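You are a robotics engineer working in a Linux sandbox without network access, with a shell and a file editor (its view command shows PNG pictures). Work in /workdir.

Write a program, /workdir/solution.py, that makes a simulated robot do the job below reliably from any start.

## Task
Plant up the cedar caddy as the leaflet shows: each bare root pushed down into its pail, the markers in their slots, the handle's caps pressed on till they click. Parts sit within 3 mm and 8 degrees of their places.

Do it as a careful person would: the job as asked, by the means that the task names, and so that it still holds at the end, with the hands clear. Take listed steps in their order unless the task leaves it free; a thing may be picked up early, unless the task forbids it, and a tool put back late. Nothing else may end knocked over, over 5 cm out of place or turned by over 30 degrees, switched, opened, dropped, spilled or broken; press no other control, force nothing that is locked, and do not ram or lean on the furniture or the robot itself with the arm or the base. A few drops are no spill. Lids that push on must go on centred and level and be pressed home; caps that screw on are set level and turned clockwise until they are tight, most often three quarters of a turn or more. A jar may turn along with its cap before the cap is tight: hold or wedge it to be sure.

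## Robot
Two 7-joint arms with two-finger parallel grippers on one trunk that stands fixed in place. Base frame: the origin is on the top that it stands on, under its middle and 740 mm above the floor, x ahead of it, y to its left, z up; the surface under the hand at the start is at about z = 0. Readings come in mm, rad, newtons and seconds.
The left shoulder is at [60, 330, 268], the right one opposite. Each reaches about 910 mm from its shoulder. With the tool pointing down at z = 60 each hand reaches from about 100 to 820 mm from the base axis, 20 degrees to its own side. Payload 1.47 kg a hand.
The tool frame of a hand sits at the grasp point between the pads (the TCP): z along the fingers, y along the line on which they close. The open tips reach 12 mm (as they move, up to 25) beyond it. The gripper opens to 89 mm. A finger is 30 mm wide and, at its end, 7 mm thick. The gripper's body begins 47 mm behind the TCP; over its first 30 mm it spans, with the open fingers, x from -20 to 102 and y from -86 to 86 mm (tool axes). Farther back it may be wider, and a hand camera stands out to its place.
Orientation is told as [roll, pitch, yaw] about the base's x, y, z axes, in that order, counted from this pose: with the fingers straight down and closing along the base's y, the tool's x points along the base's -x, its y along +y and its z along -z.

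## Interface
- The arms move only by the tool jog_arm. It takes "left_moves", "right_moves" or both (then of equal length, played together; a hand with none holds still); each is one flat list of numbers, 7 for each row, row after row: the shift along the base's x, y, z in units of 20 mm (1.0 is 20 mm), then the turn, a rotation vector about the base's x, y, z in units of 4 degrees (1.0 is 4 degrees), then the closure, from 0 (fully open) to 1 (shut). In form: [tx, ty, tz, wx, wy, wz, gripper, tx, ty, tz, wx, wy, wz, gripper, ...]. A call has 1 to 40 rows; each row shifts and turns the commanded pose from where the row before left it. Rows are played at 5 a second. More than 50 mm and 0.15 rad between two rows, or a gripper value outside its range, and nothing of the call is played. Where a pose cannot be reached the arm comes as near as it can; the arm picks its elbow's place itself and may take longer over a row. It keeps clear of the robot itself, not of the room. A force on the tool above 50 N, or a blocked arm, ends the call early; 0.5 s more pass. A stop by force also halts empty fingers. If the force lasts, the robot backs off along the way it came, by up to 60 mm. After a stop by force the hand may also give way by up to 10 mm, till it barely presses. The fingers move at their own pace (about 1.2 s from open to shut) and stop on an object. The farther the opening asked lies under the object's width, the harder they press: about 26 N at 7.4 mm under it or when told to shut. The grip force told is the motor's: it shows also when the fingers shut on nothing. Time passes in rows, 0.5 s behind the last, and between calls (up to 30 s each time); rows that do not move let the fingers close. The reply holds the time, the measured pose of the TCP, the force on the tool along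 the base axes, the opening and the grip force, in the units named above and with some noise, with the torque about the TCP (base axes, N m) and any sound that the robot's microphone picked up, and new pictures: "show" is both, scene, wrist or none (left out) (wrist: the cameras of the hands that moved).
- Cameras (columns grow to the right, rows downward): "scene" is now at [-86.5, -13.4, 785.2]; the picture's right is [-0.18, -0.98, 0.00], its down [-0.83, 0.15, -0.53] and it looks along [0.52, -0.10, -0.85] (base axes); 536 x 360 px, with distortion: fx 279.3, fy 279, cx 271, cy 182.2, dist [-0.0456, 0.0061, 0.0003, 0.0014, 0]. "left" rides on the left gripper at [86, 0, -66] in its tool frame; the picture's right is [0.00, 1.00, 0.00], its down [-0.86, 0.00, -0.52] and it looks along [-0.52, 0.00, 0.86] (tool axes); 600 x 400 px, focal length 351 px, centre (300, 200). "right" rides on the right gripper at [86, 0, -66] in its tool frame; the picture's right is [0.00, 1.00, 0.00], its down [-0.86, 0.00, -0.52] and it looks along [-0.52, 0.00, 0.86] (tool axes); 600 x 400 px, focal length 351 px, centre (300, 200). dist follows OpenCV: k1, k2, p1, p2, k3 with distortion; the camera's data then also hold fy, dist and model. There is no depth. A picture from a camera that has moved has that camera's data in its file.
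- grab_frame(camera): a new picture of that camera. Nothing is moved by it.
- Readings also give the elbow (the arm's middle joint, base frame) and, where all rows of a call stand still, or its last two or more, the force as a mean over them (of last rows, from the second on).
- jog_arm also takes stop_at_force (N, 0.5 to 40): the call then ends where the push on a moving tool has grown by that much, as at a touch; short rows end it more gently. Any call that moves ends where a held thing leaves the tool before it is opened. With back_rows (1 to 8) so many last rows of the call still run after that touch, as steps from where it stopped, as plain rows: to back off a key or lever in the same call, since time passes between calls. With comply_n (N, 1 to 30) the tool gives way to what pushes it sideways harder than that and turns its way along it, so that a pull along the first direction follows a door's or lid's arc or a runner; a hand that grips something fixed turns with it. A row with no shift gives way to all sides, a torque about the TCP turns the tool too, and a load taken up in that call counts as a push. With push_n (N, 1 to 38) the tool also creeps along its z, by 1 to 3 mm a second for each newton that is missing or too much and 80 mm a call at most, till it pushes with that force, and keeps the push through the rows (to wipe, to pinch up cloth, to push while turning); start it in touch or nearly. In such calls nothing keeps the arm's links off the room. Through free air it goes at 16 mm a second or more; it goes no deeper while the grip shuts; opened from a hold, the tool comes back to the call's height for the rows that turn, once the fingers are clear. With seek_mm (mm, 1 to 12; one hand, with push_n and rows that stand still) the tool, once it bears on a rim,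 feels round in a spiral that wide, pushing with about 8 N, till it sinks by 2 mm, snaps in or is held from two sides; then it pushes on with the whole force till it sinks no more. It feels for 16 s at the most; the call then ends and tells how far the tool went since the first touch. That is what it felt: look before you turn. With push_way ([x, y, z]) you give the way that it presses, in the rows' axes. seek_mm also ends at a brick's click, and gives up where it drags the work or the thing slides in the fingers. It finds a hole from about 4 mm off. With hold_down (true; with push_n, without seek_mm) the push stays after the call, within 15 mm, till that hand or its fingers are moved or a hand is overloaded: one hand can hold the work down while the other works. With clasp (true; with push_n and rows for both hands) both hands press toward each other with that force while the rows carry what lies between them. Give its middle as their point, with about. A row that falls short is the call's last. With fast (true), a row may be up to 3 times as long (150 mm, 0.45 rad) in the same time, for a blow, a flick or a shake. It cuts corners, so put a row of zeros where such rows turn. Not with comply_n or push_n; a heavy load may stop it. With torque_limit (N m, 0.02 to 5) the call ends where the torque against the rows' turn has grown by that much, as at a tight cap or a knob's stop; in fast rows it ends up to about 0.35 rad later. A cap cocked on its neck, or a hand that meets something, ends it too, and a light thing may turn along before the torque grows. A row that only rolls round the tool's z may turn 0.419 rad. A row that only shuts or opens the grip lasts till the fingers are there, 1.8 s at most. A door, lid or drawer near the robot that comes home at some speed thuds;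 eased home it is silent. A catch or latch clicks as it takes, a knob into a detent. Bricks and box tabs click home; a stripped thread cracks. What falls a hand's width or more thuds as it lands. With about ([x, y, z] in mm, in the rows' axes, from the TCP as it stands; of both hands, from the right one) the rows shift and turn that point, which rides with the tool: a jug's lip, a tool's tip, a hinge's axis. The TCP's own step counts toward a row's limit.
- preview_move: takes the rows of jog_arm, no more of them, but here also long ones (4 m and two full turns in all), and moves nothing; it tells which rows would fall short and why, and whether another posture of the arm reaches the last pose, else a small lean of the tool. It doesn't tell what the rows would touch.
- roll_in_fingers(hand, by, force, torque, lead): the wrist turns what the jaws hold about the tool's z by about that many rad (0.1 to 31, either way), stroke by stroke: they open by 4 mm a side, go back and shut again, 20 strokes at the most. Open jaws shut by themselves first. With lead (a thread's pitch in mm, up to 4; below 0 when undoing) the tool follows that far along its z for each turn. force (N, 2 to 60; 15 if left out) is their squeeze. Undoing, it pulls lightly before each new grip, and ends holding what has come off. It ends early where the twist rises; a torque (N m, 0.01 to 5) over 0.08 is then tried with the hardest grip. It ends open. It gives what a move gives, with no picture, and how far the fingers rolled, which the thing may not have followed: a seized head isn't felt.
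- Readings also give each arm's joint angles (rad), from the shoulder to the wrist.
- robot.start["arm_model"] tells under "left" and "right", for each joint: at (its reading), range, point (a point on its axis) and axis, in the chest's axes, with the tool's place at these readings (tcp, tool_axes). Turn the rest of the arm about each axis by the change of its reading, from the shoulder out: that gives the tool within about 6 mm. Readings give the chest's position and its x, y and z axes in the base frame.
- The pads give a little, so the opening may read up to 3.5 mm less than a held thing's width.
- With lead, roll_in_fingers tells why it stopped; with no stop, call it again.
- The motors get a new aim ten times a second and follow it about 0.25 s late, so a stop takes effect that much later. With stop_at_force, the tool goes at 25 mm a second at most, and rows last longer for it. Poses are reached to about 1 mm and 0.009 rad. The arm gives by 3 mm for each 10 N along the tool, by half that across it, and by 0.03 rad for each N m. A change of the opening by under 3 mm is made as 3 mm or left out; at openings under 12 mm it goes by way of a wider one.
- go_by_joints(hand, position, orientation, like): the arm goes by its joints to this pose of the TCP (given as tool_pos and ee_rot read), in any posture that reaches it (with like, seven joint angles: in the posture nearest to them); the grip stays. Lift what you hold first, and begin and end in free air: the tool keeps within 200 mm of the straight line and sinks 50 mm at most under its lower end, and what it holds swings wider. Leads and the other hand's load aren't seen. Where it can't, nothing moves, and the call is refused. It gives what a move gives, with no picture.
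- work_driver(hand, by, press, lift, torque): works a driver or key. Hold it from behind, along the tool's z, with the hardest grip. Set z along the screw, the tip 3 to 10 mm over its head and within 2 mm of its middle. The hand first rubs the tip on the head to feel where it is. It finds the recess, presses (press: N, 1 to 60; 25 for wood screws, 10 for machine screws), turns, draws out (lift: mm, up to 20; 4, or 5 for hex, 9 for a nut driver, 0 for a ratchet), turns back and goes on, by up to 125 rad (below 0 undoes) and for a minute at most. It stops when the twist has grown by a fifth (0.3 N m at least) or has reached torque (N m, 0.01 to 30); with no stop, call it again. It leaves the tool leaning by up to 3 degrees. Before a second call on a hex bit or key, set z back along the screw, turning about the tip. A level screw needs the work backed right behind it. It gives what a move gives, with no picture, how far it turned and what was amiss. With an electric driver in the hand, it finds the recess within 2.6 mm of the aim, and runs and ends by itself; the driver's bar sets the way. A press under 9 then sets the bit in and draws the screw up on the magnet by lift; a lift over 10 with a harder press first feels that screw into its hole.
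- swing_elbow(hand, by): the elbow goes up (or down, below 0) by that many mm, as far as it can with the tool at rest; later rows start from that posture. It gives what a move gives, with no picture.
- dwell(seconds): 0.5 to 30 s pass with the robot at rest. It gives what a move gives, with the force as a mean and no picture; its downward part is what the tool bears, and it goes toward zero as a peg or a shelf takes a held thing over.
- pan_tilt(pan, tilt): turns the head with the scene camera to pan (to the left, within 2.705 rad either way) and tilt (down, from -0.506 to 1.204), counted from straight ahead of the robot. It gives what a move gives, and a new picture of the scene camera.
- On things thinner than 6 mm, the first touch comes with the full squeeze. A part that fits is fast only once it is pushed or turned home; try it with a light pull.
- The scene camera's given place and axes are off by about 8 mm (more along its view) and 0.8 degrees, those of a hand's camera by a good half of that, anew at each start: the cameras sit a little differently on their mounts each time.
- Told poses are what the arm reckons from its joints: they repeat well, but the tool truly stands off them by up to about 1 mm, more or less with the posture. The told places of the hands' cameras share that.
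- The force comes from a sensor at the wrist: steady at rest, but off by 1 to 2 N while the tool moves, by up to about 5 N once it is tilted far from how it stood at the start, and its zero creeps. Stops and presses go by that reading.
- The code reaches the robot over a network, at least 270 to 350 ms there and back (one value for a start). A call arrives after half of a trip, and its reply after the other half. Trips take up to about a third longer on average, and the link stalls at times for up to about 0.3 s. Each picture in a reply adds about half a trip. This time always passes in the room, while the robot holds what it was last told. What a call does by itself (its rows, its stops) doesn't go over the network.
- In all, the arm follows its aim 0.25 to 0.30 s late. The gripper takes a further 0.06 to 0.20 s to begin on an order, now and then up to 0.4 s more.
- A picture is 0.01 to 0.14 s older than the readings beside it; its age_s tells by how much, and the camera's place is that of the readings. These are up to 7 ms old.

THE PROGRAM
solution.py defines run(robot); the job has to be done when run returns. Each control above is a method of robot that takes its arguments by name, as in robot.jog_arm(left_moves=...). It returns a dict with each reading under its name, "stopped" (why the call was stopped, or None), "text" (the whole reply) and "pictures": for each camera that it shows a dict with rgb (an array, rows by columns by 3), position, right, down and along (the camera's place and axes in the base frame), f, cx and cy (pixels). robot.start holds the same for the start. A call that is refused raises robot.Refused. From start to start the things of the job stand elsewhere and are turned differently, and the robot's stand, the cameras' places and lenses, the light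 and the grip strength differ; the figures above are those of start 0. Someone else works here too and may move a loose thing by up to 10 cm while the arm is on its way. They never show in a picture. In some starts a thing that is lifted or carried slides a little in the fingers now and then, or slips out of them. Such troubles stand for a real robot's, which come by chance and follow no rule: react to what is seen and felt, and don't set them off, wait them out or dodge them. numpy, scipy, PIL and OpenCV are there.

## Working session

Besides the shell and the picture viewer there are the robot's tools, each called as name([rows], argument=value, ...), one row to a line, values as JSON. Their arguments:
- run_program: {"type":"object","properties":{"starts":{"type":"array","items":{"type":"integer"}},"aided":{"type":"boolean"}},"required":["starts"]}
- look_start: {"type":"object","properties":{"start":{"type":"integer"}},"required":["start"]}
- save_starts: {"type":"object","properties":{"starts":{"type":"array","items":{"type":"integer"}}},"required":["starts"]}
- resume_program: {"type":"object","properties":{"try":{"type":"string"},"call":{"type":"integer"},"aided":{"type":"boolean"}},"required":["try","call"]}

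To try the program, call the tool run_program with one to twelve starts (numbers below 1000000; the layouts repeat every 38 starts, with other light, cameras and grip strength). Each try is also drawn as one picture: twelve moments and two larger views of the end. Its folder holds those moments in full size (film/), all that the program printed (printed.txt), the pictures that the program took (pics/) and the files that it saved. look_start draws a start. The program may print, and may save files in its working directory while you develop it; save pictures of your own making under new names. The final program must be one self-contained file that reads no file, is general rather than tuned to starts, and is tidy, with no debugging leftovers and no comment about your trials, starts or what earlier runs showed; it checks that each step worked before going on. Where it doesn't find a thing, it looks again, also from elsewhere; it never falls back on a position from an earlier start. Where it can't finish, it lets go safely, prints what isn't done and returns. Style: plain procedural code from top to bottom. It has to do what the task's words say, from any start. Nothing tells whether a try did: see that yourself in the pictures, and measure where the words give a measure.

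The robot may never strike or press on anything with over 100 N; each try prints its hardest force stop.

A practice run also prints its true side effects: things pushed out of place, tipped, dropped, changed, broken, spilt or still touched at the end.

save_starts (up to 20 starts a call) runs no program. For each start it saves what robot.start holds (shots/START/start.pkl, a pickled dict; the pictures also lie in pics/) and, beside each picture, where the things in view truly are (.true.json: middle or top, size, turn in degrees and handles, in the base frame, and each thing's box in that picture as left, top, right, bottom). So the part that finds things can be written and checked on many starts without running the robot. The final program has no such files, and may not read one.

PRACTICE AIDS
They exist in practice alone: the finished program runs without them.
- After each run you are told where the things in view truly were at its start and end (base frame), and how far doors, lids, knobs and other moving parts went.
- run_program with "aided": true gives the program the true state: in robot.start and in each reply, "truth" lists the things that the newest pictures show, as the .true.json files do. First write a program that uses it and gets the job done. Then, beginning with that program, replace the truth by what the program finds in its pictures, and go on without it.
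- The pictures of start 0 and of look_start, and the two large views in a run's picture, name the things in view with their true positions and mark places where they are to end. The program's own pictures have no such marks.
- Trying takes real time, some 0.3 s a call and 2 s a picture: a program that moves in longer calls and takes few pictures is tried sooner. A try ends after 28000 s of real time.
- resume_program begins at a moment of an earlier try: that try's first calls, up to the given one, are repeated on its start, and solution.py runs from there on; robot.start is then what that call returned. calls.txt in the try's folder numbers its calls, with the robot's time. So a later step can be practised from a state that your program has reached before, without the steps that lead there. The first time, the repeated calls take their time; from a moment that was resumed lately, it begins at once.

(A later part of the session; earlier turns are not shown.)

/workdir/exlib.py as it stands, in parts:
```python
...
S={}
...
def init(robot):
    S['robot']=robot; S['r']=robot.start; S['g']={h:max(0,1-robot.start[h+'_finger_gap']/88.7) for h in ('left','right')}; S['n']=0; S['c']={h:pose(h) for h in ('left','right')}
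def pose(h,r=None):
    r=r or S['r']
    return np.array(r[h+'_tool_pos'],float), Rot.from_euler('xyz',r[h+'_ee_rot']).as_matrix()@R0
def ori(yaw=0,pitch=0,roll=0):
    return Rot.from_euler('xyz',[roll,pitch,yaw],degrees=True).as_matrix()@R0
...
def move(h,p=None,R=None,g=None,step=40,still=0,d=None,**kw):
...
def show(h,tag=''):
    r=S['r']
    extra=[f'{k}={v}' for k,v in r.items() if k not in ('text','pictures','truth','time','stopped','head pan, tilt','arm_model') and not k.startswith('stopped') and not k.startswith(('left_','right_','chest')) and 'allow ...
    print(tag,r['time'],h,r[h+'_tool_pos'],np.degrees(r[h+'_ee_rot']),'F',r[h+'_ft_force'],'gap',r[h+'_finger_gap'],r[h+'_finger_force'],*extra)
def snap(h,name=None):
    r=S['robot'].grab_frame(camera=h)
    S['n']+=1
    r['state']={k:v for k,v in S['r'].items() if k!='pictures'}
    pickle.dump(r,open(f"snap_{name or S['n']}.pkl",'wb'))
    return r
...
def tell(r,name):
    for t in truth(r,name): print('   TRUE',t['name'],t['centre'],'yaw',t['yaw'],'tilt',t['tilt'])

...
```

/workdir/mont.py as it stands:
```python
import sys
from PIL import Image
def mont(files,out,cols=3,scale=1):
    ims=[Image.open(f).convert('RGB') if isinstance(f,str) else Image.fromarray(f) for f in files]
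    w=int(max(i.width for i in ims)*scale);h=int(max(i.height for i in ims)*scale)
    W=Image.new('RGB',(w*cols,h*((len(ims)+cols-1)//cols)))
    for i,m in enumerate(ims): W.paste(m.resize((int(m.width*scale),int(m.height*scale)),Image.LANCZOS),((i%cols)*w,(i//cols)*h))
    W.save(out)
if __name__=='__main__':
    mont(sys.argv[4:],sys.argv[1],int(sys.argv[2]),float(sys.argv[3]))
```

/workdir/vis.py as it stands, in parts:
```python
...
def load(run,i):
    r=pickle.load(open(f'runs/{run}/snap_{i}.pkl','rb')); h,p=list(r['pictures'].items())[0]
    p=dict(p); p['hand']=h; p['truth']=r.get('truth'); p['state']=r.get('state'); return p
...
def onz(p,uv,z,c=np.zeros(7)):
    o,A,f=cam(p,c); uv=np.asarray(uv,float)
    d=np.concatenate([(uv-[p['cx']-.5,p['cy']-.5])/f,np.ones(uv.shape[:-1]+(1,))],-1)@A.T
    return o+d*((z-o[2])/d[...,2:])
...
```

```bash
cd /workdir
cp exlib.py solution.py; cat >> solution.py <<'E'
def path(h,pts,R,still=2):
    p0,Ra=S['c'][h]; rows=[]
    w=np.degrees(Rot.from_matrix(R@Ra.T).as_rotvec())/4
    for q in pts:
        rows+=list((q-p0)/20)+list(w)+[S['g'][h]]; p0=q; w=w*0
    rows+=([0]*6+[S['g'][h]])*still
    S['r']=S['robot'].jog_arm(**{h+'_moves':[float(v) for v in rows]}); S['c'][h]=(p0,R)
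def run(robot):
    init(robot)
    move('left',[330,400,300],ori(90))
    h='right'
    move(h,[375,-200,250],ori(-90))
    for t,R in (([375,-190,200],ori(-90)),([375,-50,200],ori(-180)),([375,10,200],ori(-270,25))):
        t=np.array(t,float); move(h,t+[0,0,40],R)
        for name,off in (('vert',[[0,0,20],[0,0,20],[0,0,12],[0,0,6],[0,0,2],[0,0,0]]),('diag',[[5,5,20],[5,5,20],[0,0,12],[0,0,6],[0,0,2],[0,0,0]]),
             ('dither',[[4,0,14],[0,4,14],[-3.2,0,14],[0,-3.2,14],[2.5,0,14],[0,2.5,14],[-1.8,0,14],[0,-1.8,14],[1.2,0,14],[0,1.2,14],[-.7,0,14],[0,-.7,14],[0,0,12],[0,0,6],[0,0,2],[0,0,0]])):
            for sh in ([0,0,0],[1.3,-.8,0]):
                c=t+sh; out=[]
                for it in range(3):
                    path(h,[c+o for o in off],R); q,Q=pose(h); e=t+sh-q; out.append(e); c=c+e
                c=c-e
                path(h,[c-[0,0,2],c-[0,0,4]],R); q,Q=pose(h)
                print(name,*out,'then',t+sh-[0,0,4]-q,np.degrees(Rot.from_matrix(R@Q.T).as_rotvec()))
    t=np.array([375,10,200.]); R=ori(-270)
    move(h,t,R,still=10)
    for ax in range(3):
        for d in [0,.5,1,1.5,2,2.5,3,4,3.5,3,2.5,2,1.5,1,.5,0]:
            q=t.copy(); q[ax]+=d; path(h,[q],R,0); print(ax,d,pose(h)[0]-t,S['r']['right_joint angles'])
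E
```

```text
(no output)
```

run_program(starts=[2])

```text
start 2: the program ran to its end; ended at 265 s after 126 calls; force stops 0; side effects: none; picture: runs/011_start2/film.png
truly, at the start (base frame, mm): small green pail middle [319.0, 321.0, 31.0], turned -121.0 degrees; green marker middle [475.0, 185.0, 40.0], turned -90.0 degrees; small yellow pail middle [300.0, 130.0, 33.0], turned -90.0 degrees; yellow marker middle [475.0, 45.0, 40.0], turned -90.0 degrees; small white pail middle [390.0, 130.0, 33.0], turned -90.0 degrees; white marker middle [475.0, 255.0, 40.0], turned -90.0 degrees; small blue pail middle [417.0, 264.0, 33.0], turned 3.0 degrees; blue marker middle [475.0, 115.0, 40.0], turned -90.0 degrees; handle bar middle [250.0, -90.0, 25.0], turned -90.0 degrees; bare-root pale rosette middle [486.0, -379.0, 31.0], turned 44.0 degrees; bare-root blue rosette middle [331.0, -398.0, 38.0], turned -90.0 degrees; bare-root red rosette middle [346.0, -489.0, 13.0], turned 139.0 degrees; bare-root pink rosette middle [481.0, -459.0, 31.0], turned 7.0 degrees; wooden cap middle [178.0, -46.0, 12.0], turned 110.0 degrees; wooden cap middle [158.0, -139.0, 11.0], turned -10.0 degrees; cedar caddy middle [365.0, -90.0, 84.0], turned -90.0 degrees
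truly, at the end (base frame, mm): small green pail middle [319.0, 321.0, 31.0], turned -121.0 degrees; green marker middle [475.0, 185.0, 40.0], turned -90.0 degrees; small yellow pail middle [300.0, 130.0, 33.0], turned -90.0 degrees; yellow marker middle [475.0, 45.0, 40.0], turned -90.0 degrees; small white pail middle [390.0, 130.0, 33.0], turned -90.0 degrees; white marker middle [475.0, 255.0, 40.0], turned -90.0 degrees; small blue pail middle [417.0, 264.0, 33.0], turned 3.0 degrees; blue marker middle [475.0, 115.0, 40.0], turned -90.0 degrees; handle bar middle [250.0, -90.0, 25.0], turned -90.0 degrees; bare-root pale rosette middle [486.0, -379.0, 31.0], turned 44.0 degrees; bare-root blue rosette middle [331.0, -398.0, 38.0], turned -90.0 degrees; bare-root red rosette middle [346.0, -489.0, 13.0], turned 139.0 degrees; bare-root pink rosette middle [481.0, -459.0, 31.0], turned 7.0 degrees; wooden cap middle [178.0, -46.0, 12.0], turned 110.0 degrees; wooden cap middle [158.0, -139.0, 11.0], turned -10.0 degrees; cedar caddy middle [365.0, -90.0, 84.0], turned -90.0 degrees
12, -0.108, 2.114, -0.002, 1.014, 2.393]
0 0.5 [-0.4  0.2 -1.5] [0.932, 0.01, -0.106, 2.117, -0.002, 1.014, 2.395]
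0 0 [-0.3  0.1 -1.4] [0.932, 0.01, -0.106, 2.117, -0.002, 1.014, 2.395]
1 0 [-0.3  0.1 -1.4] [0.932, 0.01, -0.106, 2.117, -0.002, 1.014, 2.395]
1 0.5 [-0.3  0.1 -1.4] [0.932, 0.01, -0.106, 2.117, -0.002, 1.014, 2.395]
1 1 [ 0.   1.3 -1.4] [0.932, 0.014, -0.106, 2.114, -0.002, 1.014, 2.396]
1 1.5 [ 0.1  1.2 -1.5] [0.932, 0.014, -0.106, 2.114, -0.002, 1.014, 2.396]
1 2 [ 0.   2.4 -1.5] [0.932, 0.016, -0.105, 2.11, -0.002, 1.014, 2.398]
1 2.5 [ 0.1  2.3 -1.5] [0.932, 0.016, -0.105, 2.11, -0.002, 1.014, 2.398]
1 3 [-0.9  3.6 -1.5] [0.934, 0.017, -0.103, 2.11, -0.002, 1.014, 2.4]
1 4 [-0.6  4.4 -1.4] [0.934, 0.019, -0.103, 2.107, -0.002, 1.016, 2.402]
1 3.5 [-0.5  4.3 -1.3] [0.934, 0.019, -0.103, 2.107, -0.002, 1.014, 2.402]
1 3 [-0.7  3.3 -1.5] [0.934, 0.017, -0.103, 2.11, -0.002, 1.014, 2.4]
1 2.5 [-0.8  3.3 -1.6] [0.934, 0.017, -0.103, 2.11, -0.002, 1.014, 2.4]
1 2 [-0.8  2.3 -1.7] [0.934, 0.014, -0.103, 2.114, -0.002, 1.014, 2.4]
1 1.5 [-0.9  2.4 -1.7] [0.934, 0.014, -0.103, 2.112, -0.002, 1.014, 2.4]
1 1 [ 0.   1.4 -1.7] [0.932, 0.014, -0.105, 2.114, -0.002, 1.014, 2.396]
1 0.5 [ 0.   1.5 -1.6] [0.932, 0.014, -0.105, 2.114, -0.002, 1.014, 2.396]
1 0 [-0.1  0.3 -1.7] [0.93, 0.01, -0.105, 2.117, -0.002, 1.012, 2.395]
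2 0 [-0.1  0.4 -1.7] [0.93, 0.01, -0.105, 2.117, -0.002, 1.012, 2.395]
2 0.5 [-0.1  0.5 -0.7] [0.93, 0.01, -0.105, 2.115, -0.002, 1.016, 2.395]
2 1 [-0.1  0.5 -0.8] [0.93, 0.01, -0.105, 2.115, -0.002, 1.016, 2.395]
2 1.5 [-0.1  0.3  0.1] [0.93, 0.009, -0.105, 2.114, -0.002, 1.018, 2.395]
2 2 [-0.1  0.3  0. ] [0.93, 0.009, -0.105, 2.114, -0.002, 1.018, 2.395]
2 2.5 [-0.2  0.4  1.3] [0.93, 0.009, -0.105, 2.112, -0.002, 1.021, 2.395]
2 3 [-0.2  0.3  2.2] [0.93, 0.007, -0.105, 2.11, -0.003, 1.023, 2.395]
2 4 [-0.2  0.1  2.9] [0.93, 0.007, -0.105, 2.108, -0.003, 1.026, 2.396]
2 3.5 [-0.2  0.4  2.2] [0.93, 0.007, -0.105, 2.11, -0.003, 1.025, 2.395]
2 3 [-0.1  0.4  2.3] [0.93, 0.007, -0.105, 2.11, -0.003, 1.025, 2.395]
2 2.5 [0.  0.3 1. ] [0.93, 0.009, -0.105, 2.112, -0.002, 1.021, 2.395]
2 2 [0.1 0.3 1.1] [0.93, 0.009, -0.105, 2.112, -0.002, 1.021, 2.395]
2 1.5 [0.  0.3 0. ] [0.929, 0.009, -0.105, 2.114, -0.002, 1.018, 2.395]
2 1 [0.  0.3 0.1] [0.929, 0.009, -0.105, 2.114, -0.002, 1.018, 2.395]
2 0.5 [ 0.   0.3 -0.9] [0.929, 0.01, -0.105, 2.115, -0.002, 1.016, 2.395]
2 0 [ 0.   0.3 -0.8] [0.929, 0.01, -0.105, 2.115, -0.002, 1.016, 2.395]
```

```bash
cd /workdir; cut -c1-140 runs/011_start2/printed.txt | head -52
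```

```text
vert [-0.2 -0.3  0.7] [ 0.3 -0.2 -0.5] [-0.5  0.9  0.4] then [-0.4  0.5  0.8] [-0.11 -0.17  0.18]
vert [-0.6  0.   0.6] [ 0.5 -0.2  0.2] [0.  0.1 0.3] then [-0.1 -0.3 -0.2] [-0.11 -0.17  0.18]
diag [-0.5 -0.4  0.6] [0.6 0.2 0. ] [-0.7 -0.7  0. ] then [-0.4 -0.3 -0.2] [-0.11 -0.17  0.18]
diag [-0.4 -0.2  0.8] [ 0.6  0.  -0.3] [-0.5  0.   0.1] then [-0.6 -0.2 -0.2] [-0.11 -0.17  0.18]
dither [-0.1 -0.6  0.9] [ 0.  -0.1 -0.4] [-0.2 -0.2  0. ] then [-0.4  0.5 -0.5] [-0.11 -0.17  0.18]
dither [ 0.1 -0.3  0.5] [-0.1 -0.3 -0.1] [0.  0.1 0.3] then [-0.1  0.2  0.1] [-0.11 -0.17  0.18]
vert [-0.5 -0.6  0.9] [0.  0.1 0.3] [ 0.4 -0.3 -0.4] then [ 0.2 -0.4  0.1] [-0.   -0.23  0.09]
vert [-0.1 -0.5  0.8] [0.  0.  0.2] [-0.4  0.1 -0.1] then [-0.7  0.   0.4] [-0.   -0.23  0.09]
diag [-0.5 -0.6  1. ] [ 0.   0.3 -0.1] [ 0.2 -0.2  0.1] then [ 0.3 -0.6  0.3] [-0.   -0.23  0.09]
diag [-0.2 -0.5  1.4] [-0.2  0.  -0.2] [-0.3 -0.2  0.3] then [-0.2 -0.3  0.4] [-0.   -0.23  0.09]
dither [-0.3 -0.5  1.1] [0.3 0.2 0.2] [-0.2 -0.2 -0.3] then [-0.2 -0.3  0.1] [-0.   -0.23  0.09]
dither [-0.4 -0.2  0.8] [-0.3 -0.5 -0.1] [0.7 0.1 0.4] then [ 0.4 -0.1  0.6] [ 0.11 -0.23  0.09]
vert [ 0.7 -0.3  0.6] [-0.4  0.1  0.4] [ 0.4 -0.1  0.6] then [ 0.3 -0.2 -0.4] [-0.08  0.1  -0.12]
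vert [ 0.1 -0.4  1.1] [0.4 0.4 0.4] [-0.2 -0.2 -0.6] then [-0.3 -0.3 -0.5] [-0.08  0.1  -0.12]
diag [ 0.4 -0.3  1.2] [ 0.4 -0.1  0.1] [-0.1  0.3 -0.3] then [-0.2  0.4 -0.1] [-0.08  0.1  -0.12]
diag [ 0.7 -0.3  1.4] [-0.3 -0.2 -0.8] [ 0.2 -0.1  0.7] then [0.3 0.2 0.2] [-0.08  0.1  -0.12]
dither [0.8 0.  0.8] [-0.3  0.   0.6] [-0.1 -0.1  0.3] then [-0.2 -0.1 -0.6] [-0.08  0.1  -0.12]
dither [ 0.6 -0.5  1. ] [-0.4  0.5  0.5] [ 0.3 -0.1 -0.5] then [ 0.2 -0.3 -0.3] [-0.08  0.1  -0.12]
0 0 [-0.4  0.4 -1.3] [0.934, 0.01, -0.108, 2.115, -0.002, 1.014, 2.396]
0 0.5 [-0.4  0.4 -1.3] [0.934, 0.01, -0.108, 2.115, -0.002, 1.014, 2.396]
0 1 [ 1.1  0.3 -1.1] [0.932, 0.012, -0.108, 2.114, -0.002, 1.014, 2.393]
0 1.5 [ 0.9  0.4 -1.1] [0.932, 0.012, -0.108, 2.114, -0.002, 1.014, 2.393]
0 2 [ 1.9  0.1 -1.3] [0.93, 0.014, -0.11, 2.112, -0.002, 1.014, 2.391]
0 2.5 [ 1.7  0.1 -1.3] [0.93, 0.014, -0.11, 2.112, -0.002, 1.014, 2.391]
0 3 [ 2.9  0.  -1.1] [0.93, 0.016, -0.11, 2.11, -0.002, 1.016, 2.389]
0 4 [ 3.8 -0.2 -1.2] [0.929, 0.019, -0.11, 2.107, -0.002, 1.016, 2.388]
0 3.5 [ 2.8  0.1 -1.4] [0.93, 0.016, -0.11, 2.11, -0.002, 1.014, 2.389]
0 3 [ 2.9  0.  -1.4] [0.93, 0.016, -0.11, 2.11, -0.002, 1.014, 2.389]
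0 2.5 [ 1.7  0.3 -1.4] [0.93, 0.014, -0.108, 2.112, -0.002, 1.014, 2.391]
0 2 [ 1.8  0.2 -1.4] [0.93, 0.014, -0.108, 2.112, -0.002, 1.014, 2.391]
0 1.5 [ 0.7  0.3 -1.4] [0.932, 0.012, -0.108, 2.114, -0.002, 1.014, 2.393]
0 1 [ 0.8  0.2 -1.4] [0.93, 0.012, -0.108, 2.114, -0.002, 1.014, 2.393]
0 0.5 [-0.4  0.2 -1.5] [0.932, 0.01, -0.106, 2.117, -0.002, 1.014, 2.395]
0 0 [-0.3  0.1 -1.4] [0.932, 0.01, -0.106, 2.117, -0.002, 1.014, 2.395]
1 0 [-0.3  0.1 -1.4] [0.932, 0.01, -0.106, 2.117, -0.002, 1.014, 2.395]
1 0.5 [-0.3  0.1 -1.4] [0.932, 0.01, -0.106, 2.117, -0.002, 1.014, 2.395]
1 1 [ 0.   1.3 -1.4] [0.932, 0.014, -0.106, 2.114, -0.002, 1.014, 2.396]
1 1.5 [ 0.1  1.2 -1.5] [0.932, 0.014, -0.106, 2.114, -0.002, 1.014, 2.396]
1 2 [ 0.   2.4 -1.5] [0.932, 0.016, -0.105, 2.11, -0.002, 1.014, 2.398]
1 2.5 [ 0.1  2.3 -1.5] [0.932, 0.016, -0.105, 2.11, -0.002, 1.014, 2.398]
1 3 [-0.9  3.6 -1.5] [0.934, 0.017, -0.103, 2.11, -0.002, 1.014, 2.4]
1 4 [-0.6  4.4 -1.4] [0.934, 0.019, -0.103, 2.107, -0.002, 1.016, 2.402]
1 3.5 [-0.5  4.3 -1.3] [0.934, 0.019, -0.103, 2.107, -0.002, 1.014, 2.402]
1 3 [-0.7  3.3 -1.5] [0.934, 0.017, -0.103, 2.11, -0.002, 1.014, 2.4]
1 2.5 [-0.8  3.3 -1.6] [0.934, 0.017, -0.103, 2.11, -0.002, 1.014, 2.4]
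1 2 [-0.8  2.3 -1.7] [0.934, 0.014, -0.103, 2.114, -0.002, 1.014, 2.4]
1 1.5 [-0.9  2.4 -1.7] [0.934, 0.014, -0.103, 2.112, -0.002, 1.014, 2.4]
1 1 [ 0.   1.4 -1.7] [0.932, 0.014, -0.105, 2.114, -0.002, 1.014, 2.396]
1 0.5 [ 0.   1.5 -1.6] [0.932, 0.014, -0.105, 2.114, -0.002, 1.014, 2.396]
1 0 [-0.1  0.3 -1.7] [0.93, 0.01, -0.105, 2.117, -0.002, 1.012, 2.395]
2 0 [-0.1  0.4 -1.7] [0.93, 0.01, -0.105, 2.117, -0.002, 1.012, 2.395]
2 0.5 [-0.1  0.5 -0.7] [0.93, 0.01, -0.105, 2.115, -0.002, 1.016, 2.395]
```

```bash
cd /workdir
cp exlib.py solution.py; cat >> solution.py <<'E'
def land(h,t,R,n=2):
    t=np.array(t,float); c=t.copy()
    for it in range(n):
        p0,Ra=S['c'][h]; rows=[]
        for o in (14,8,3,0):
            q=c+[0,0,o]; rows+=list((q-p0)/20)+[0,0,0,S['g'][h]]; p0=q
        S['r']=S['robot'].jog_arm(**{h+'_moves':[float(v) for v in rows]}); S['c'][h]=(p0,Ra)
        c=c+t-pose(h)[0]
def run(robot):
    init(robot)
    h='left'; move('right',[250,-560,300],ori(-150))
    R=ori(90)
    move(h,[400,100,260],R,g=20)
    for name,y,s,off,mode in (('yellow',45,-56,[0,0],0),('green',185,12,[1.2,0],1),('white',255,-124,[0,2],1),('blue',115,-192,[-1.5,-1.5],1)):
        move(h,[475,y,220],g=20); move(h,[475,y,110]); snap(h,name+'0'); land(h,[475,y,78],R); show(h,'down')
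        move(h,g=0,still=5); show(h,'grip'); move(h,d=[0,0,12],step=6); show(h,'lift'); move(h,d=[0,0,45]); tell(snap(h,name+'1'),name+' marker'); show(h)
        move(h,[475,y,250]); move(h,[325,s,250]); move(h,[325,s,130]); snap(h,name+'2'); land(h,[325+off[0],s+off[1],114.5],R); show(h,'above'); tell(snap(h,name+'3'),name+' marker')
        if mode==0:
            r=move(h,d=[0,0,-45],stop_at_force=6); show(h,'in'); tell(snap(h,name+'4'),name+' marker')
            r=move(h,still=8,push_n=15); show(h,'push')
        else:
            r=move(h,d=[0,0,-8],stop_at_force=3); show(h,'touch'); r=move(h,still=4,push_n=12,seek_mm=4); show(h,'seek')
        tell(snap(h,name+'5'),name+' marker')
        move(h,g=14,still=4); move(h,d=[0,0,50]); tell(snap(h,name+'6'),name+' marker'); move(h,[325,s,250])
    move(h,[250,-90,250],g=44); move(h,[250,-90,80]); land(h,[250,-90,45],R); move(h,g=0,still=6); show(h,'bar'); move(h,[250,-90,215]); tell(snap(h,'bar0'),'bar')
    move(h,[375,-90,215]); land(h,[375,-90,189],R); show(h,'above'); tell(snap(h,'bar1'),'bar')
    r=move(h,d=[0,0,-35],stop_at_force=5); show(h,'in'); tell(snap(h,'bar2'),'bar')
    r=move(h,still=4,push_n=12,seek_mm=4); show(h,'seek'); tell(snap(h,'bar3'),'bar'); move(h,g=44,still=4); move(h,[375,-90,250]); tell(snap(h,'bar4'),'bar')
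    move(h,[207,-120,250]); move(h,[207,-120,80]); snap(h,'cap0'); land(h,[207,-120,37],R); move(h,g=0,still=6); show(h,'cap'); move(h,[207,-120,240]); tell(snap(h,'cap1'),'cap')
    move(h,[375,60,240]); move(h,[375,60,205]); snap(h,'cap2'); land(h,[375,60,190],R); show(h,'above')
    for i in range(8):
        r=move(h,d=[0,0,-3],still=2); show(h,'down'); tell(robot.grab_frame(camera='scene'),'cap')
        if r['left_ft_force'][2]>6: break
    r=move(h,still=4,push_n=25,seek_mm=4); show(h,'seek'); tell(snap(h,'cap3'),'cap'); move(h,g=44,still=4); move(h,[375,60,230]); tell(snap(h,'cap4'),'cap')
E
```

```text
(no output)
```

run_program(starts=[0], aided=true)

```text
start 0: the program ran to its end; ended at 254 s after 143 calls; force stops 0; side effects: none; picture: runs/012_start0/film.png
truly, at the start (base frame, mm): small green pail middle [427.0, 229.0, 33.0], turned -164.0 degrees; green marker middle [475.0, 185.0, 40.0], turned -90.0 degrees; small yellow pail middle [300.0, 130.0, 33.0], turned -90.0 degrees; yellow marker middle [475.0, 45.0, 40.0], turned -90.0 degrees; small white pail middle [378.0, 110.0, 33.0], turned -176.0 degrees; white marker middle [475.0, 255.0, 40.0], turned -90.0 degrees; small blue pail middle [325.0, 302.0, 33.0], turned -90.0 degrees; blue marker middle [475.0, 115.0, 40.0], turned -90.0 degrees; handle bar middle [250.0, -90.0, 25.0], turned -90.0 degrees; bare-root pale rosette middle [500.0, -263.0, 31.0], turned 176.0 degrees; bare-root blue rosette middle [371.0, -476.0, 31.0], turned -4.0 degrees; bare-root red rosette middle [512.0, -377.0, 17.0], turned -73.0 degrees; bare-root pink rosette middle [463.0, -475.0, 31.0], turned -54.0 degrees; wooden cap middle [259.0, -438.0, 19.0], turned 99.0 degrees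; wooden cap middle [207.0, -120.0, 19.0], turned -87.0 degrees; cedar caddy middle [365.0, -90.0, 84.0], turned -90.0 degrees
truly, at the end (base frame, mm): small green pail middle [427.0, 229.0, 33.0], turned -164.0 degrees; green marker middle [325.0, 13.0, 48.0], turned -90.0 degrees; small yellow pail middle [300.0, 130.0, 33.0], turned -90.0 degrees; yellow marker middle [325.0, -56.0, 48.0], turned -90.0 degrees; small white pail middle [378.0, 110.0, 33.0], turned -176.0 degrees; white marker middle [326.0, -124.0, 48.0], turned -90.0 degrees; small blue pail middle [325.0, 302.0, 33.0], turned -90.0 degrees; blue marker middle [326.0, -192.0, 48.0], turned -90.0 degrees; handle bar middle [377.0, -89.0, 153.0], turned -89.0 degrees; bare-root pale rosette middle [500.0, -263.0, 31.0], turned 176.0 degrees; bare-root blue rosette middle [371.0, -476.0, 31.0], turned -4.0 degrees; bare-root red rosette middle [512.0, -377.0, 17.0], turned -73.0 degrees; bare-root pink rosette middle [463.0, -475.0, 31.0], turned -54.0 degrees; wooden cap middle [259.0, -438.0, 19.0], turned 99.0 degrees; wooden cap middle [374.0, 61.0, 160.0], turned -81.0 degrees; cedar caddy middle [365.0, -89.0, 84.0], turned -90.0 degrees
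pale rosette [500.0, -263.0, 31.0] yaw 176.0 tilt 0
   TRUE bare-root blue rosette [371.0, -476.0, 31.0] yaw -4.0 tilt 0
   TRUE bare-root red rosette [512.0, -377.0, 17.0] yaw -73.0 tilt 69
   TRUE bare-root pink rosette [463.0, -475.0, 31.0] yaw -54.0 tilt 0
   TRUE handle bar [376.0, -89.0, 153.0] yaw -90.0 tilt 5
   TRUE bare-root pale rosette [500.0, -263.0, 31.0] yaw 176.0 tilt 0
   TRUE bare-root blue rosette [371.0, -476.0, 31.0] yaw -4.0 tilt 0
   TRUE bare-root red rosette [512.0, -377.0, 17.0] yaw -73.0 tilt 69
   TRUE bare-root pink rosette [463.0, -475.0, 31.0] yaw -54.0 tilt 0
cap 210.4 left [206.9, -120.5, 36.6] [-0.8   2.52 90.13] F [-0.2, 0.1, 0.0] gap 22.0 26.1
   TRUE wooden cap [259.0, -438.0, 19.0] yaw 99.0 tilt 0
   TRUE wooden cap [208.0, -120.0, 223.0] yaw -86.0 tilt 0
above 220.2 left [375.3, 60.5, 189.7] [-0.92  2.58 90.07] F [-0.2, 0.2, -0.2] gap 22.0 25.5
down 221.7 left [375.3, 60.4, 187.3] [-0.92  2.69 90.13] F [-0.7, 0.3, 0.4] gap 22.0 26.0
   TRUE wooden cap [259.0, -438.0, 19.0] yaw 99.0 tilt 0
   TRUE wooden cap [376.0, 61.0, 170.0] yaw -86.0 tilt 0
down 223.7 left [374.8, 60.2, 186.7] [-0.8   2.64 90.13] F [-3.0, 1.8, 4.7] gap 22.0 26.1
   TRUE wooden cap [259.0, -438.0, 19.0] yaw 99.0 tilt 0
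   TRUE wooden cap [375.0, 61.0, 169.0] yaw -86.0 tilt 0
down 225.6 left [374.3, 60.6, 180.8] [-0.8   2.64 90.13] F [-1.9, 0.3, -0.4] gap 22.0 25.9
   TRUE wooden cap [259.0, -438.0, 19.0] yaw 99.0 tilt 0
   TRUE wooden cap [375.0, 61.0, 164.0] yaw -86.0 tilt 0
down 227.6 left [375.0, 60.2, 177.9] [-0.8   2.64 90.13] F [-1.9, 0.1, -0.3] gap 22.0 25.8
   TRUE wooden cap [259.0, -438.0, 19.0] yaw 99.0 tilt 0
   TRUE wooden cap [375.0, 61.0, 161.0] yaw -86.0 tilt 0
down 229.5 left [374.8, 60.3, 177.1] [-0.92  2.69 90.13] F [-3.1, 1.6, 3.6] gap 22.0 26.2
   TRUE wooden cap [259.0, -438.0, 19.0] yaw 99.0 tilt 0
   TRUE wooden cap [375.0, 61.0, 160.0] yaw -86.0 tilt 1
down 231.5 left [375.3, 60.3, 177.1] [-1.03  2.81 90.13] F [-4.8, 3.7, 9.2] gap 22.0 26.0
   TRUE wooden cap [259.0, -438.0, 19.0] yaw 99.0 tilt 0
   TRUE wooden cap [376.0, 61.0, 160.0] yaw -86.0 tilt 1
seek 248.9 left [373.6, 60.0, 174.5] [-1.32  3.21 88.18] F [1.7, -3.8, 7.1] gap 21.7 25.9 the left tool went since the first touch=[-1.7, -0.2, -2.6]
   TRUE wooden cap [259.0, -438.0, 19.0] yaw 99.0 tilt 0
   TRUE wooden cap [374.0, 61.0, 160.0] yaw -81.0 tilt 2
   TRUE wooden cap [259.0, -438.0, 19.0] yaw 99.0 tilt 0
   TRUE wooden cap [374.0, 61.0, 160.0] yaw -81.0 tilt 1
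```

```bash
cd /workdir; grep -v '^STOP' runs/012_start0/printed.txt | grep -v '259.0, -438'| sed 's/TRUE//' | cut -c1-330 
```

```text
down 14.8 left [475.5, 45.6, 77.7] [ 0.06 -0.11 89.9 ] F [-0.1, 0.1, 0.0] gap 20.1 0.0
grip 17.5 left [475.3, 45.7, 77.7] [ 0.23  0.   89.9 ] F [-1.0, 0.1, 0.0] gap 2.8 22.7
lift 18.8 left [475.3, 45.7, 90.1] [ 0.11  0.   89.9 ] F [-0.6, 0.1, -0.4] gap 2.8 23.4
    yellow marker [475.0, 45.0, 97.0] yaw -90.0 tilt 0
 20.1 left [474.8, 45.3, 134.5] [ 0.11 -0.11 89.9 ] F [-0.2, 0.1, 0.2] gap 2.8 23.5
above 29.3 left [324.7, -55.9, 113.7] [ 0.11 -0.11 89.84] F [0.0, 0.0, -0.1] gap 2.8 23.1
    yellow marker [325.0, -56.0, 76.0] yaw -90.0 tilt 0
in 31.2 left [325.3, -56.1, 111.2] [ 0.11 -0.11 89.9 ] F [-0.1, 0.0, -0.2] gap 2.8 23.1
    yellow marker [326.0, -57.0, 74.0] yaw -90.0 tilt 0
push 34.4 left [325.3, -56.2, 85.5] [ 0.11 -0.23 89.9 ] F [-2.7, 6.2, 15.0] gap 2.8 22.7
    yellow marker [326.0, -57.0, 48.0] yaw -90.0 tilt 1
    yellow marker [325.0, -57.0, 48.0] yaw -90.0 tilt 0
down 49.2 left [475.6, 185.2, 78.5] [ 0.11  0.   89.9 ] F [0.1, 0.3, -0.2] gap 20.1 0.1
grip 51.9 left [475.3, 185.2, 78.2] [ 0.11  0.   89.9 ] F [0.1, 0.4, -0.1] gap 2.8 22.8
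lift 53.1 left [475.2, 185.0, 90.6] [ 0.   0.  89.9] F [-0.3, 0.3, -0.2] gap 2.8 22.8
    green marker [475.0, 185.0, 97.0] yaw -90.0 tilt 0
 54.4 left [475.0, 185.1, 135.0] [ 0.11 -0.11 89.9 ] F [-0.1, 0.1, 0.0] gap 2.8 23.2
above 64.0 left [325.4, 12.7, 109.4] [ 0.11 -0.11 89.9 ] F [-0.4, 0.4, -0.2] gap 2.8 23.1
    green marker [326.0, 13.0, 71.0] yaw -90.0 tilt 0
touch 65.6 left [325.3, 12.4, 101.9] [ 0.11  0.   89.9 ] F [-0.5, 0.0, -0.1] gap 2.8 23.1
seek 83.9 left [323.5, 13.2, 86.1] [-0.4   0.4  90.13] F [-0.7, 0.4, 11.2] gap 2.8 23.2 the left tool went since the first touch=[-1.6, 0.9, -0.3]
    green marker [324.0, 13.0, 48.0] yaw -90.0 tilt 0
    green marker [324.0, 13.0, 48.0] yaw -90.0 tilt 0
down 99.7 left [475.2, 254.5, 78.0] [-0.17  0.34 90.13] F [-0.2, -0.1, 0.0] gap 20.1 0.1
grip 102.4 left [475.1, 254.5, 78.0] [-0.17  0.34 90.13] F [-0.1, 0.0, -0.2] gap 2.8 23.1
lift 103.6 left [474.6, 254.6, 89.8] [-0.29  0.34 90.13] F [-0.1, 0.2, -0.3] gap 2.8 22.8
    white marker [476.0, 255.0, 97.0] yaw -90.0 tilt 0
 104.9 left [475.4, 255.0, 135.3] [-0.17  0.34 90.13] F [0.1, 0.2, -0.5] gap 2.8 22.9
above 115.4 left [324.6, -120.6, 112.7] [-0.17  0.29 90.13] F [-0.1, 0.4, -0.2] gap 2.8 23.0
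    white marker [326.0, -120.0, 75.0] yaw -90.0 tilt 0
touch 117.2 left [324.6, -121.1, 112.0] [-0.29  0.4  90.07] F [0.1, 0.1, 0.4] gap 2.8 22.9
seek 125.2 left [322.7, -124.1, 85.8] [-1.09  0.23 89.9 ] F [-0.4, 0.2, 0.6] gap 2.8 22.4 the left tool went since the first touch=[-2.7, -2.1, -26.1]
    white marker [324.0, -124.0, 48.0] yaw -90.0 tilt 1
    white marker [324.0, -124.0, 48.0] yaw -90.0 tilt 1
down 138.9 left [475.5, 114.9, 77.6] [-1.09  0.23 89.9 ] F [0.0, 0.0, -0.2] gap 20.1 0.0
grip 141.6 left [474.7, 115.0, 78.3] [-0.92  0.23 89.9 ] F [-2.1, 0.0, 0.0] gap 2.8 23.3
lift 142.9 left [474.8, 115.2, 89.6] [-0.8   0.23 89.9 ] F [-2.6, -0.1, -1.0] gap 2.8 23.3
    blue marker [476.0, 115.0, 97.0] yaw -90.0 tilt 1
 144.2 left [475.0, 115.3, 134.8] [-1.09  0.17 90.01] F [-0.2, 0.0, -0.5] gap 2.8 23.0
above 154.1 left [323.7, -193.3, 115.4] [-1.09  0.23 90.01] F [-0.1, -0.2, -0.4] gap 2.8 23.2
    blue marker [325.0, -194.0, 77.0] yaw -90.0 tilt 1
touch 156.0 left [324.0, -193.9, 112.3] [-1.09  0.29 90.01] F [-0.3, 0.2, 0.4] gap 2.8 22.4
seek 164.6 left [322.2, -191.1, 85.9] [-1.43  0.23 90.01] F [-0.2, 0.2, 0.8] gap 2.8 22.4 the left tool went since the first touch=[-1.8, 3.4, -26.1]
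    blue marker [324.0, -192.0, 48.0] yaw -90.0 tilt 1
    blue marker [325.0, -192.0, 48.0] yaw -90.0 tilt 0
bar 180.9 left [249.6, -89.9, 45.2] [-1.38  0.29 89.9 ] F [0.0, -0.2, -0.1] gap 22.0 25.4
    handle bar [251.0, -90.0, 195.0] yaw -90.0 tilt 0
    bare-root pale rosette [500.0, -263.0, 31.0] yaw 176.0 tilt 0
    bare-root blue rosette [371.0, -476.0, 31.0] yaw -4.0 tilt 0
    bare-root red rosette [512.0, -377.0, 17.0] yaw -73.0 tilt 69
    bare-root pink rosette [463.0, -475.0, 31.0] yaw -54.0 tilt 0
above 188.5 left [374.9, -90.0, 188.5] [-1.38  0.23 89.9 ] F [0.4, 0.1, -1.0] gap 22.0 25.6
    handle bar [376.0, -90.0, 168.0] yaw -90.0 tilt 0
    bare-root pale rosette [500.0, -263.0, 31.0] yaw 176.0 tilt 0
    bare-root blue rosette [371.0, -476.0, 31.0] yaw -4.0 tilt 0
    bare-root red rosette [512.0, -377.0, 17.0] yaw -73.0 tilt 69
    bare-root pink rosette [463.0, -475.0, 31.0] yaw -54.0 tilt 0
in 190.4 left [374.9, -90.5, 185.7] [-1.49  0.4  90.01] F [-0.2, 0.1, 0.1] gap 22.0 25.8
    handle bar [376.0, -90.0, 165.0] yaw -90.0 tilt 0
    bare-root pale rosette [500.0, -263.0, 31.0] yaw 176.0 tilt 0
    bare-root blue rosette [371.0, -476.0, 31.0] yaw -4.0 tilt 0
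    bare-root red rosette [512.0, -377.0, 17.0] yaw -73.0 tilt 69
    bare-root pink rosette [463.0, -475.0, 31.0] yaw -54.0 tilt 0
seek 194.8 left [374.3, -88.1, 172.8] [-0.8   2.29 89.9 ] F [-0.5, -0.2, 0.4] gap 22.0 26.3 the left tool went since the first touch=[-0.6, 2.2, -12.8]
    handle bar [376.0, -89.0, 153.0] yaw -90.0 tilt 5
    bare-root pale rosette [500.0, -263.0, 31.0] yaw 176.0 tilt 0
    bare-root blue rosette [371.0, -476.0, 31.0] yaw -4.0 tilt 0
    bare-root red rosette [512.0, -377.0, 17.0] yaw -73.0 tilt 69
    bare-root pink rosette [463.0, -475.0, 31.0] yaw -54.0 tilt 0
    handle bar [376.0, -89.0, 153.0] yaw -90.0 tilt 5
    bare-root pale rosette [500.0, -263.0, 31.0] yaw 176.0 tilt 0
    bare-root blue rosette [371.0, -476.0, 31.0] yaw -4.0 tilt 0
    bare-root red rosette [512.0, -377.0, 17.0] yaw -73.0 tilt 69
    bare-root pink rosette [463.0, -475.0, 31.0] yaw -54.0 tilt 0
cap 210.4 left [206.9, -120.5, 36.6] [-0.8   2.52 90.13] F [-0.2, 0.1, 0.0] gap 22.0 26.1
    wooden cap [208.0, -120.0, 223.0] yaw -86.0 tilt 0
above 220.2 left [375.3, 60.5, 189.7] [-0.92  2.58 90.07] F [-0.2, 0.2, -0.2] gap 22.0 25.5
down 221.7 left [375.3, 60.4, 187.3] [-0.92  2.69 90.13] F [-0.7, 0.3, 0.4] gap 22.0 26.0
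    wooden cap [376.0, 61.0, 170.0] yaw -86.0 tilt 0
down 223.7 left [374.8, 60.2, 186.7] [-0.8   2.64 90.13] F [-3.0, 1.8, 4.7] gap 22.0 26.1
    wooden cap [375.0, 61.0, 169.0] yaw -86.0 tilt 0
down 225.6 left [374.3, 60.6, 180.8] [-0.8   2.64 90.13] F [-1.9, 0.3, -0.4] gap 22.0 25.9
    wooden cap [375.0, 61.0, 164.0] yaw -86.0 tilt 0
down 227.6 left [375.0, 60.2, 177.9] [-0.8   2.64 90.13] F [-1.9, 0.1, -0.3] gap 22.0 25.8
    wooden cap [375.0, 61.0, 161.0] yaw -86.0 tilt 0
down 229.5 left [374.8, 60.3, 177.1] [-0.92  2.69 90.13] F [-3.1, 1.6, 3.6] gap 22.0 26.2
    wooden cap [375.0, 61.0, 160.0] yaw -86.0 tilt 1
down 231.5 left [375.3, 60.3, 177.1] [-1.03  2.81 90.13] F [-4.8, 3.7, 9.2] gap 22.0 26.0
    wooden cap [376.0, 61.0, 160.0] yaw -86.0 tilt 1
seek 248.9 left [373.6, 60.0, 174.5] [-1.32  3.21 88.18] F [1.7, -3.8, 7.1] gap 21.7 25.9 the left tool went since the first touch=[-1.7, -0.2, -2.6]
    wooden cap [374.0, 61.0, 160.0] yaw -81.0 tilt 2
    wooden cap [374.0, 61.0, 160.0] yaw -81.0 tilt 1
```

```bash
cd /workdir
python3 - <<'E'
from vis import *
C=np.load('cal0.npy')
p=load('007_start0','top2'); print(onz(p,[265.2,228.3],11,C[0]),onz(p,[322.6,185.7],23,C[0]))
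E
grep -n "" runs/012_start0/calls.txt | awk '$2>183 && $2<196' | cut -d: -f2 | tr '\n' ';'
```

```text
[ 528.31 -363.48   11.  ] [ 502.49 -384.69   23.  ]
102 183.2 s grab_frame;103 185.2 s jog_arm;104 186.9 s jog_arm;105 188.5 s jog_arm;106 188.8 s grab_frame;107 190.4 s jog_arm;108 190.7 s grab_frame;109 194.8 s jog_arm;110 195.2 s grab_frame;
```

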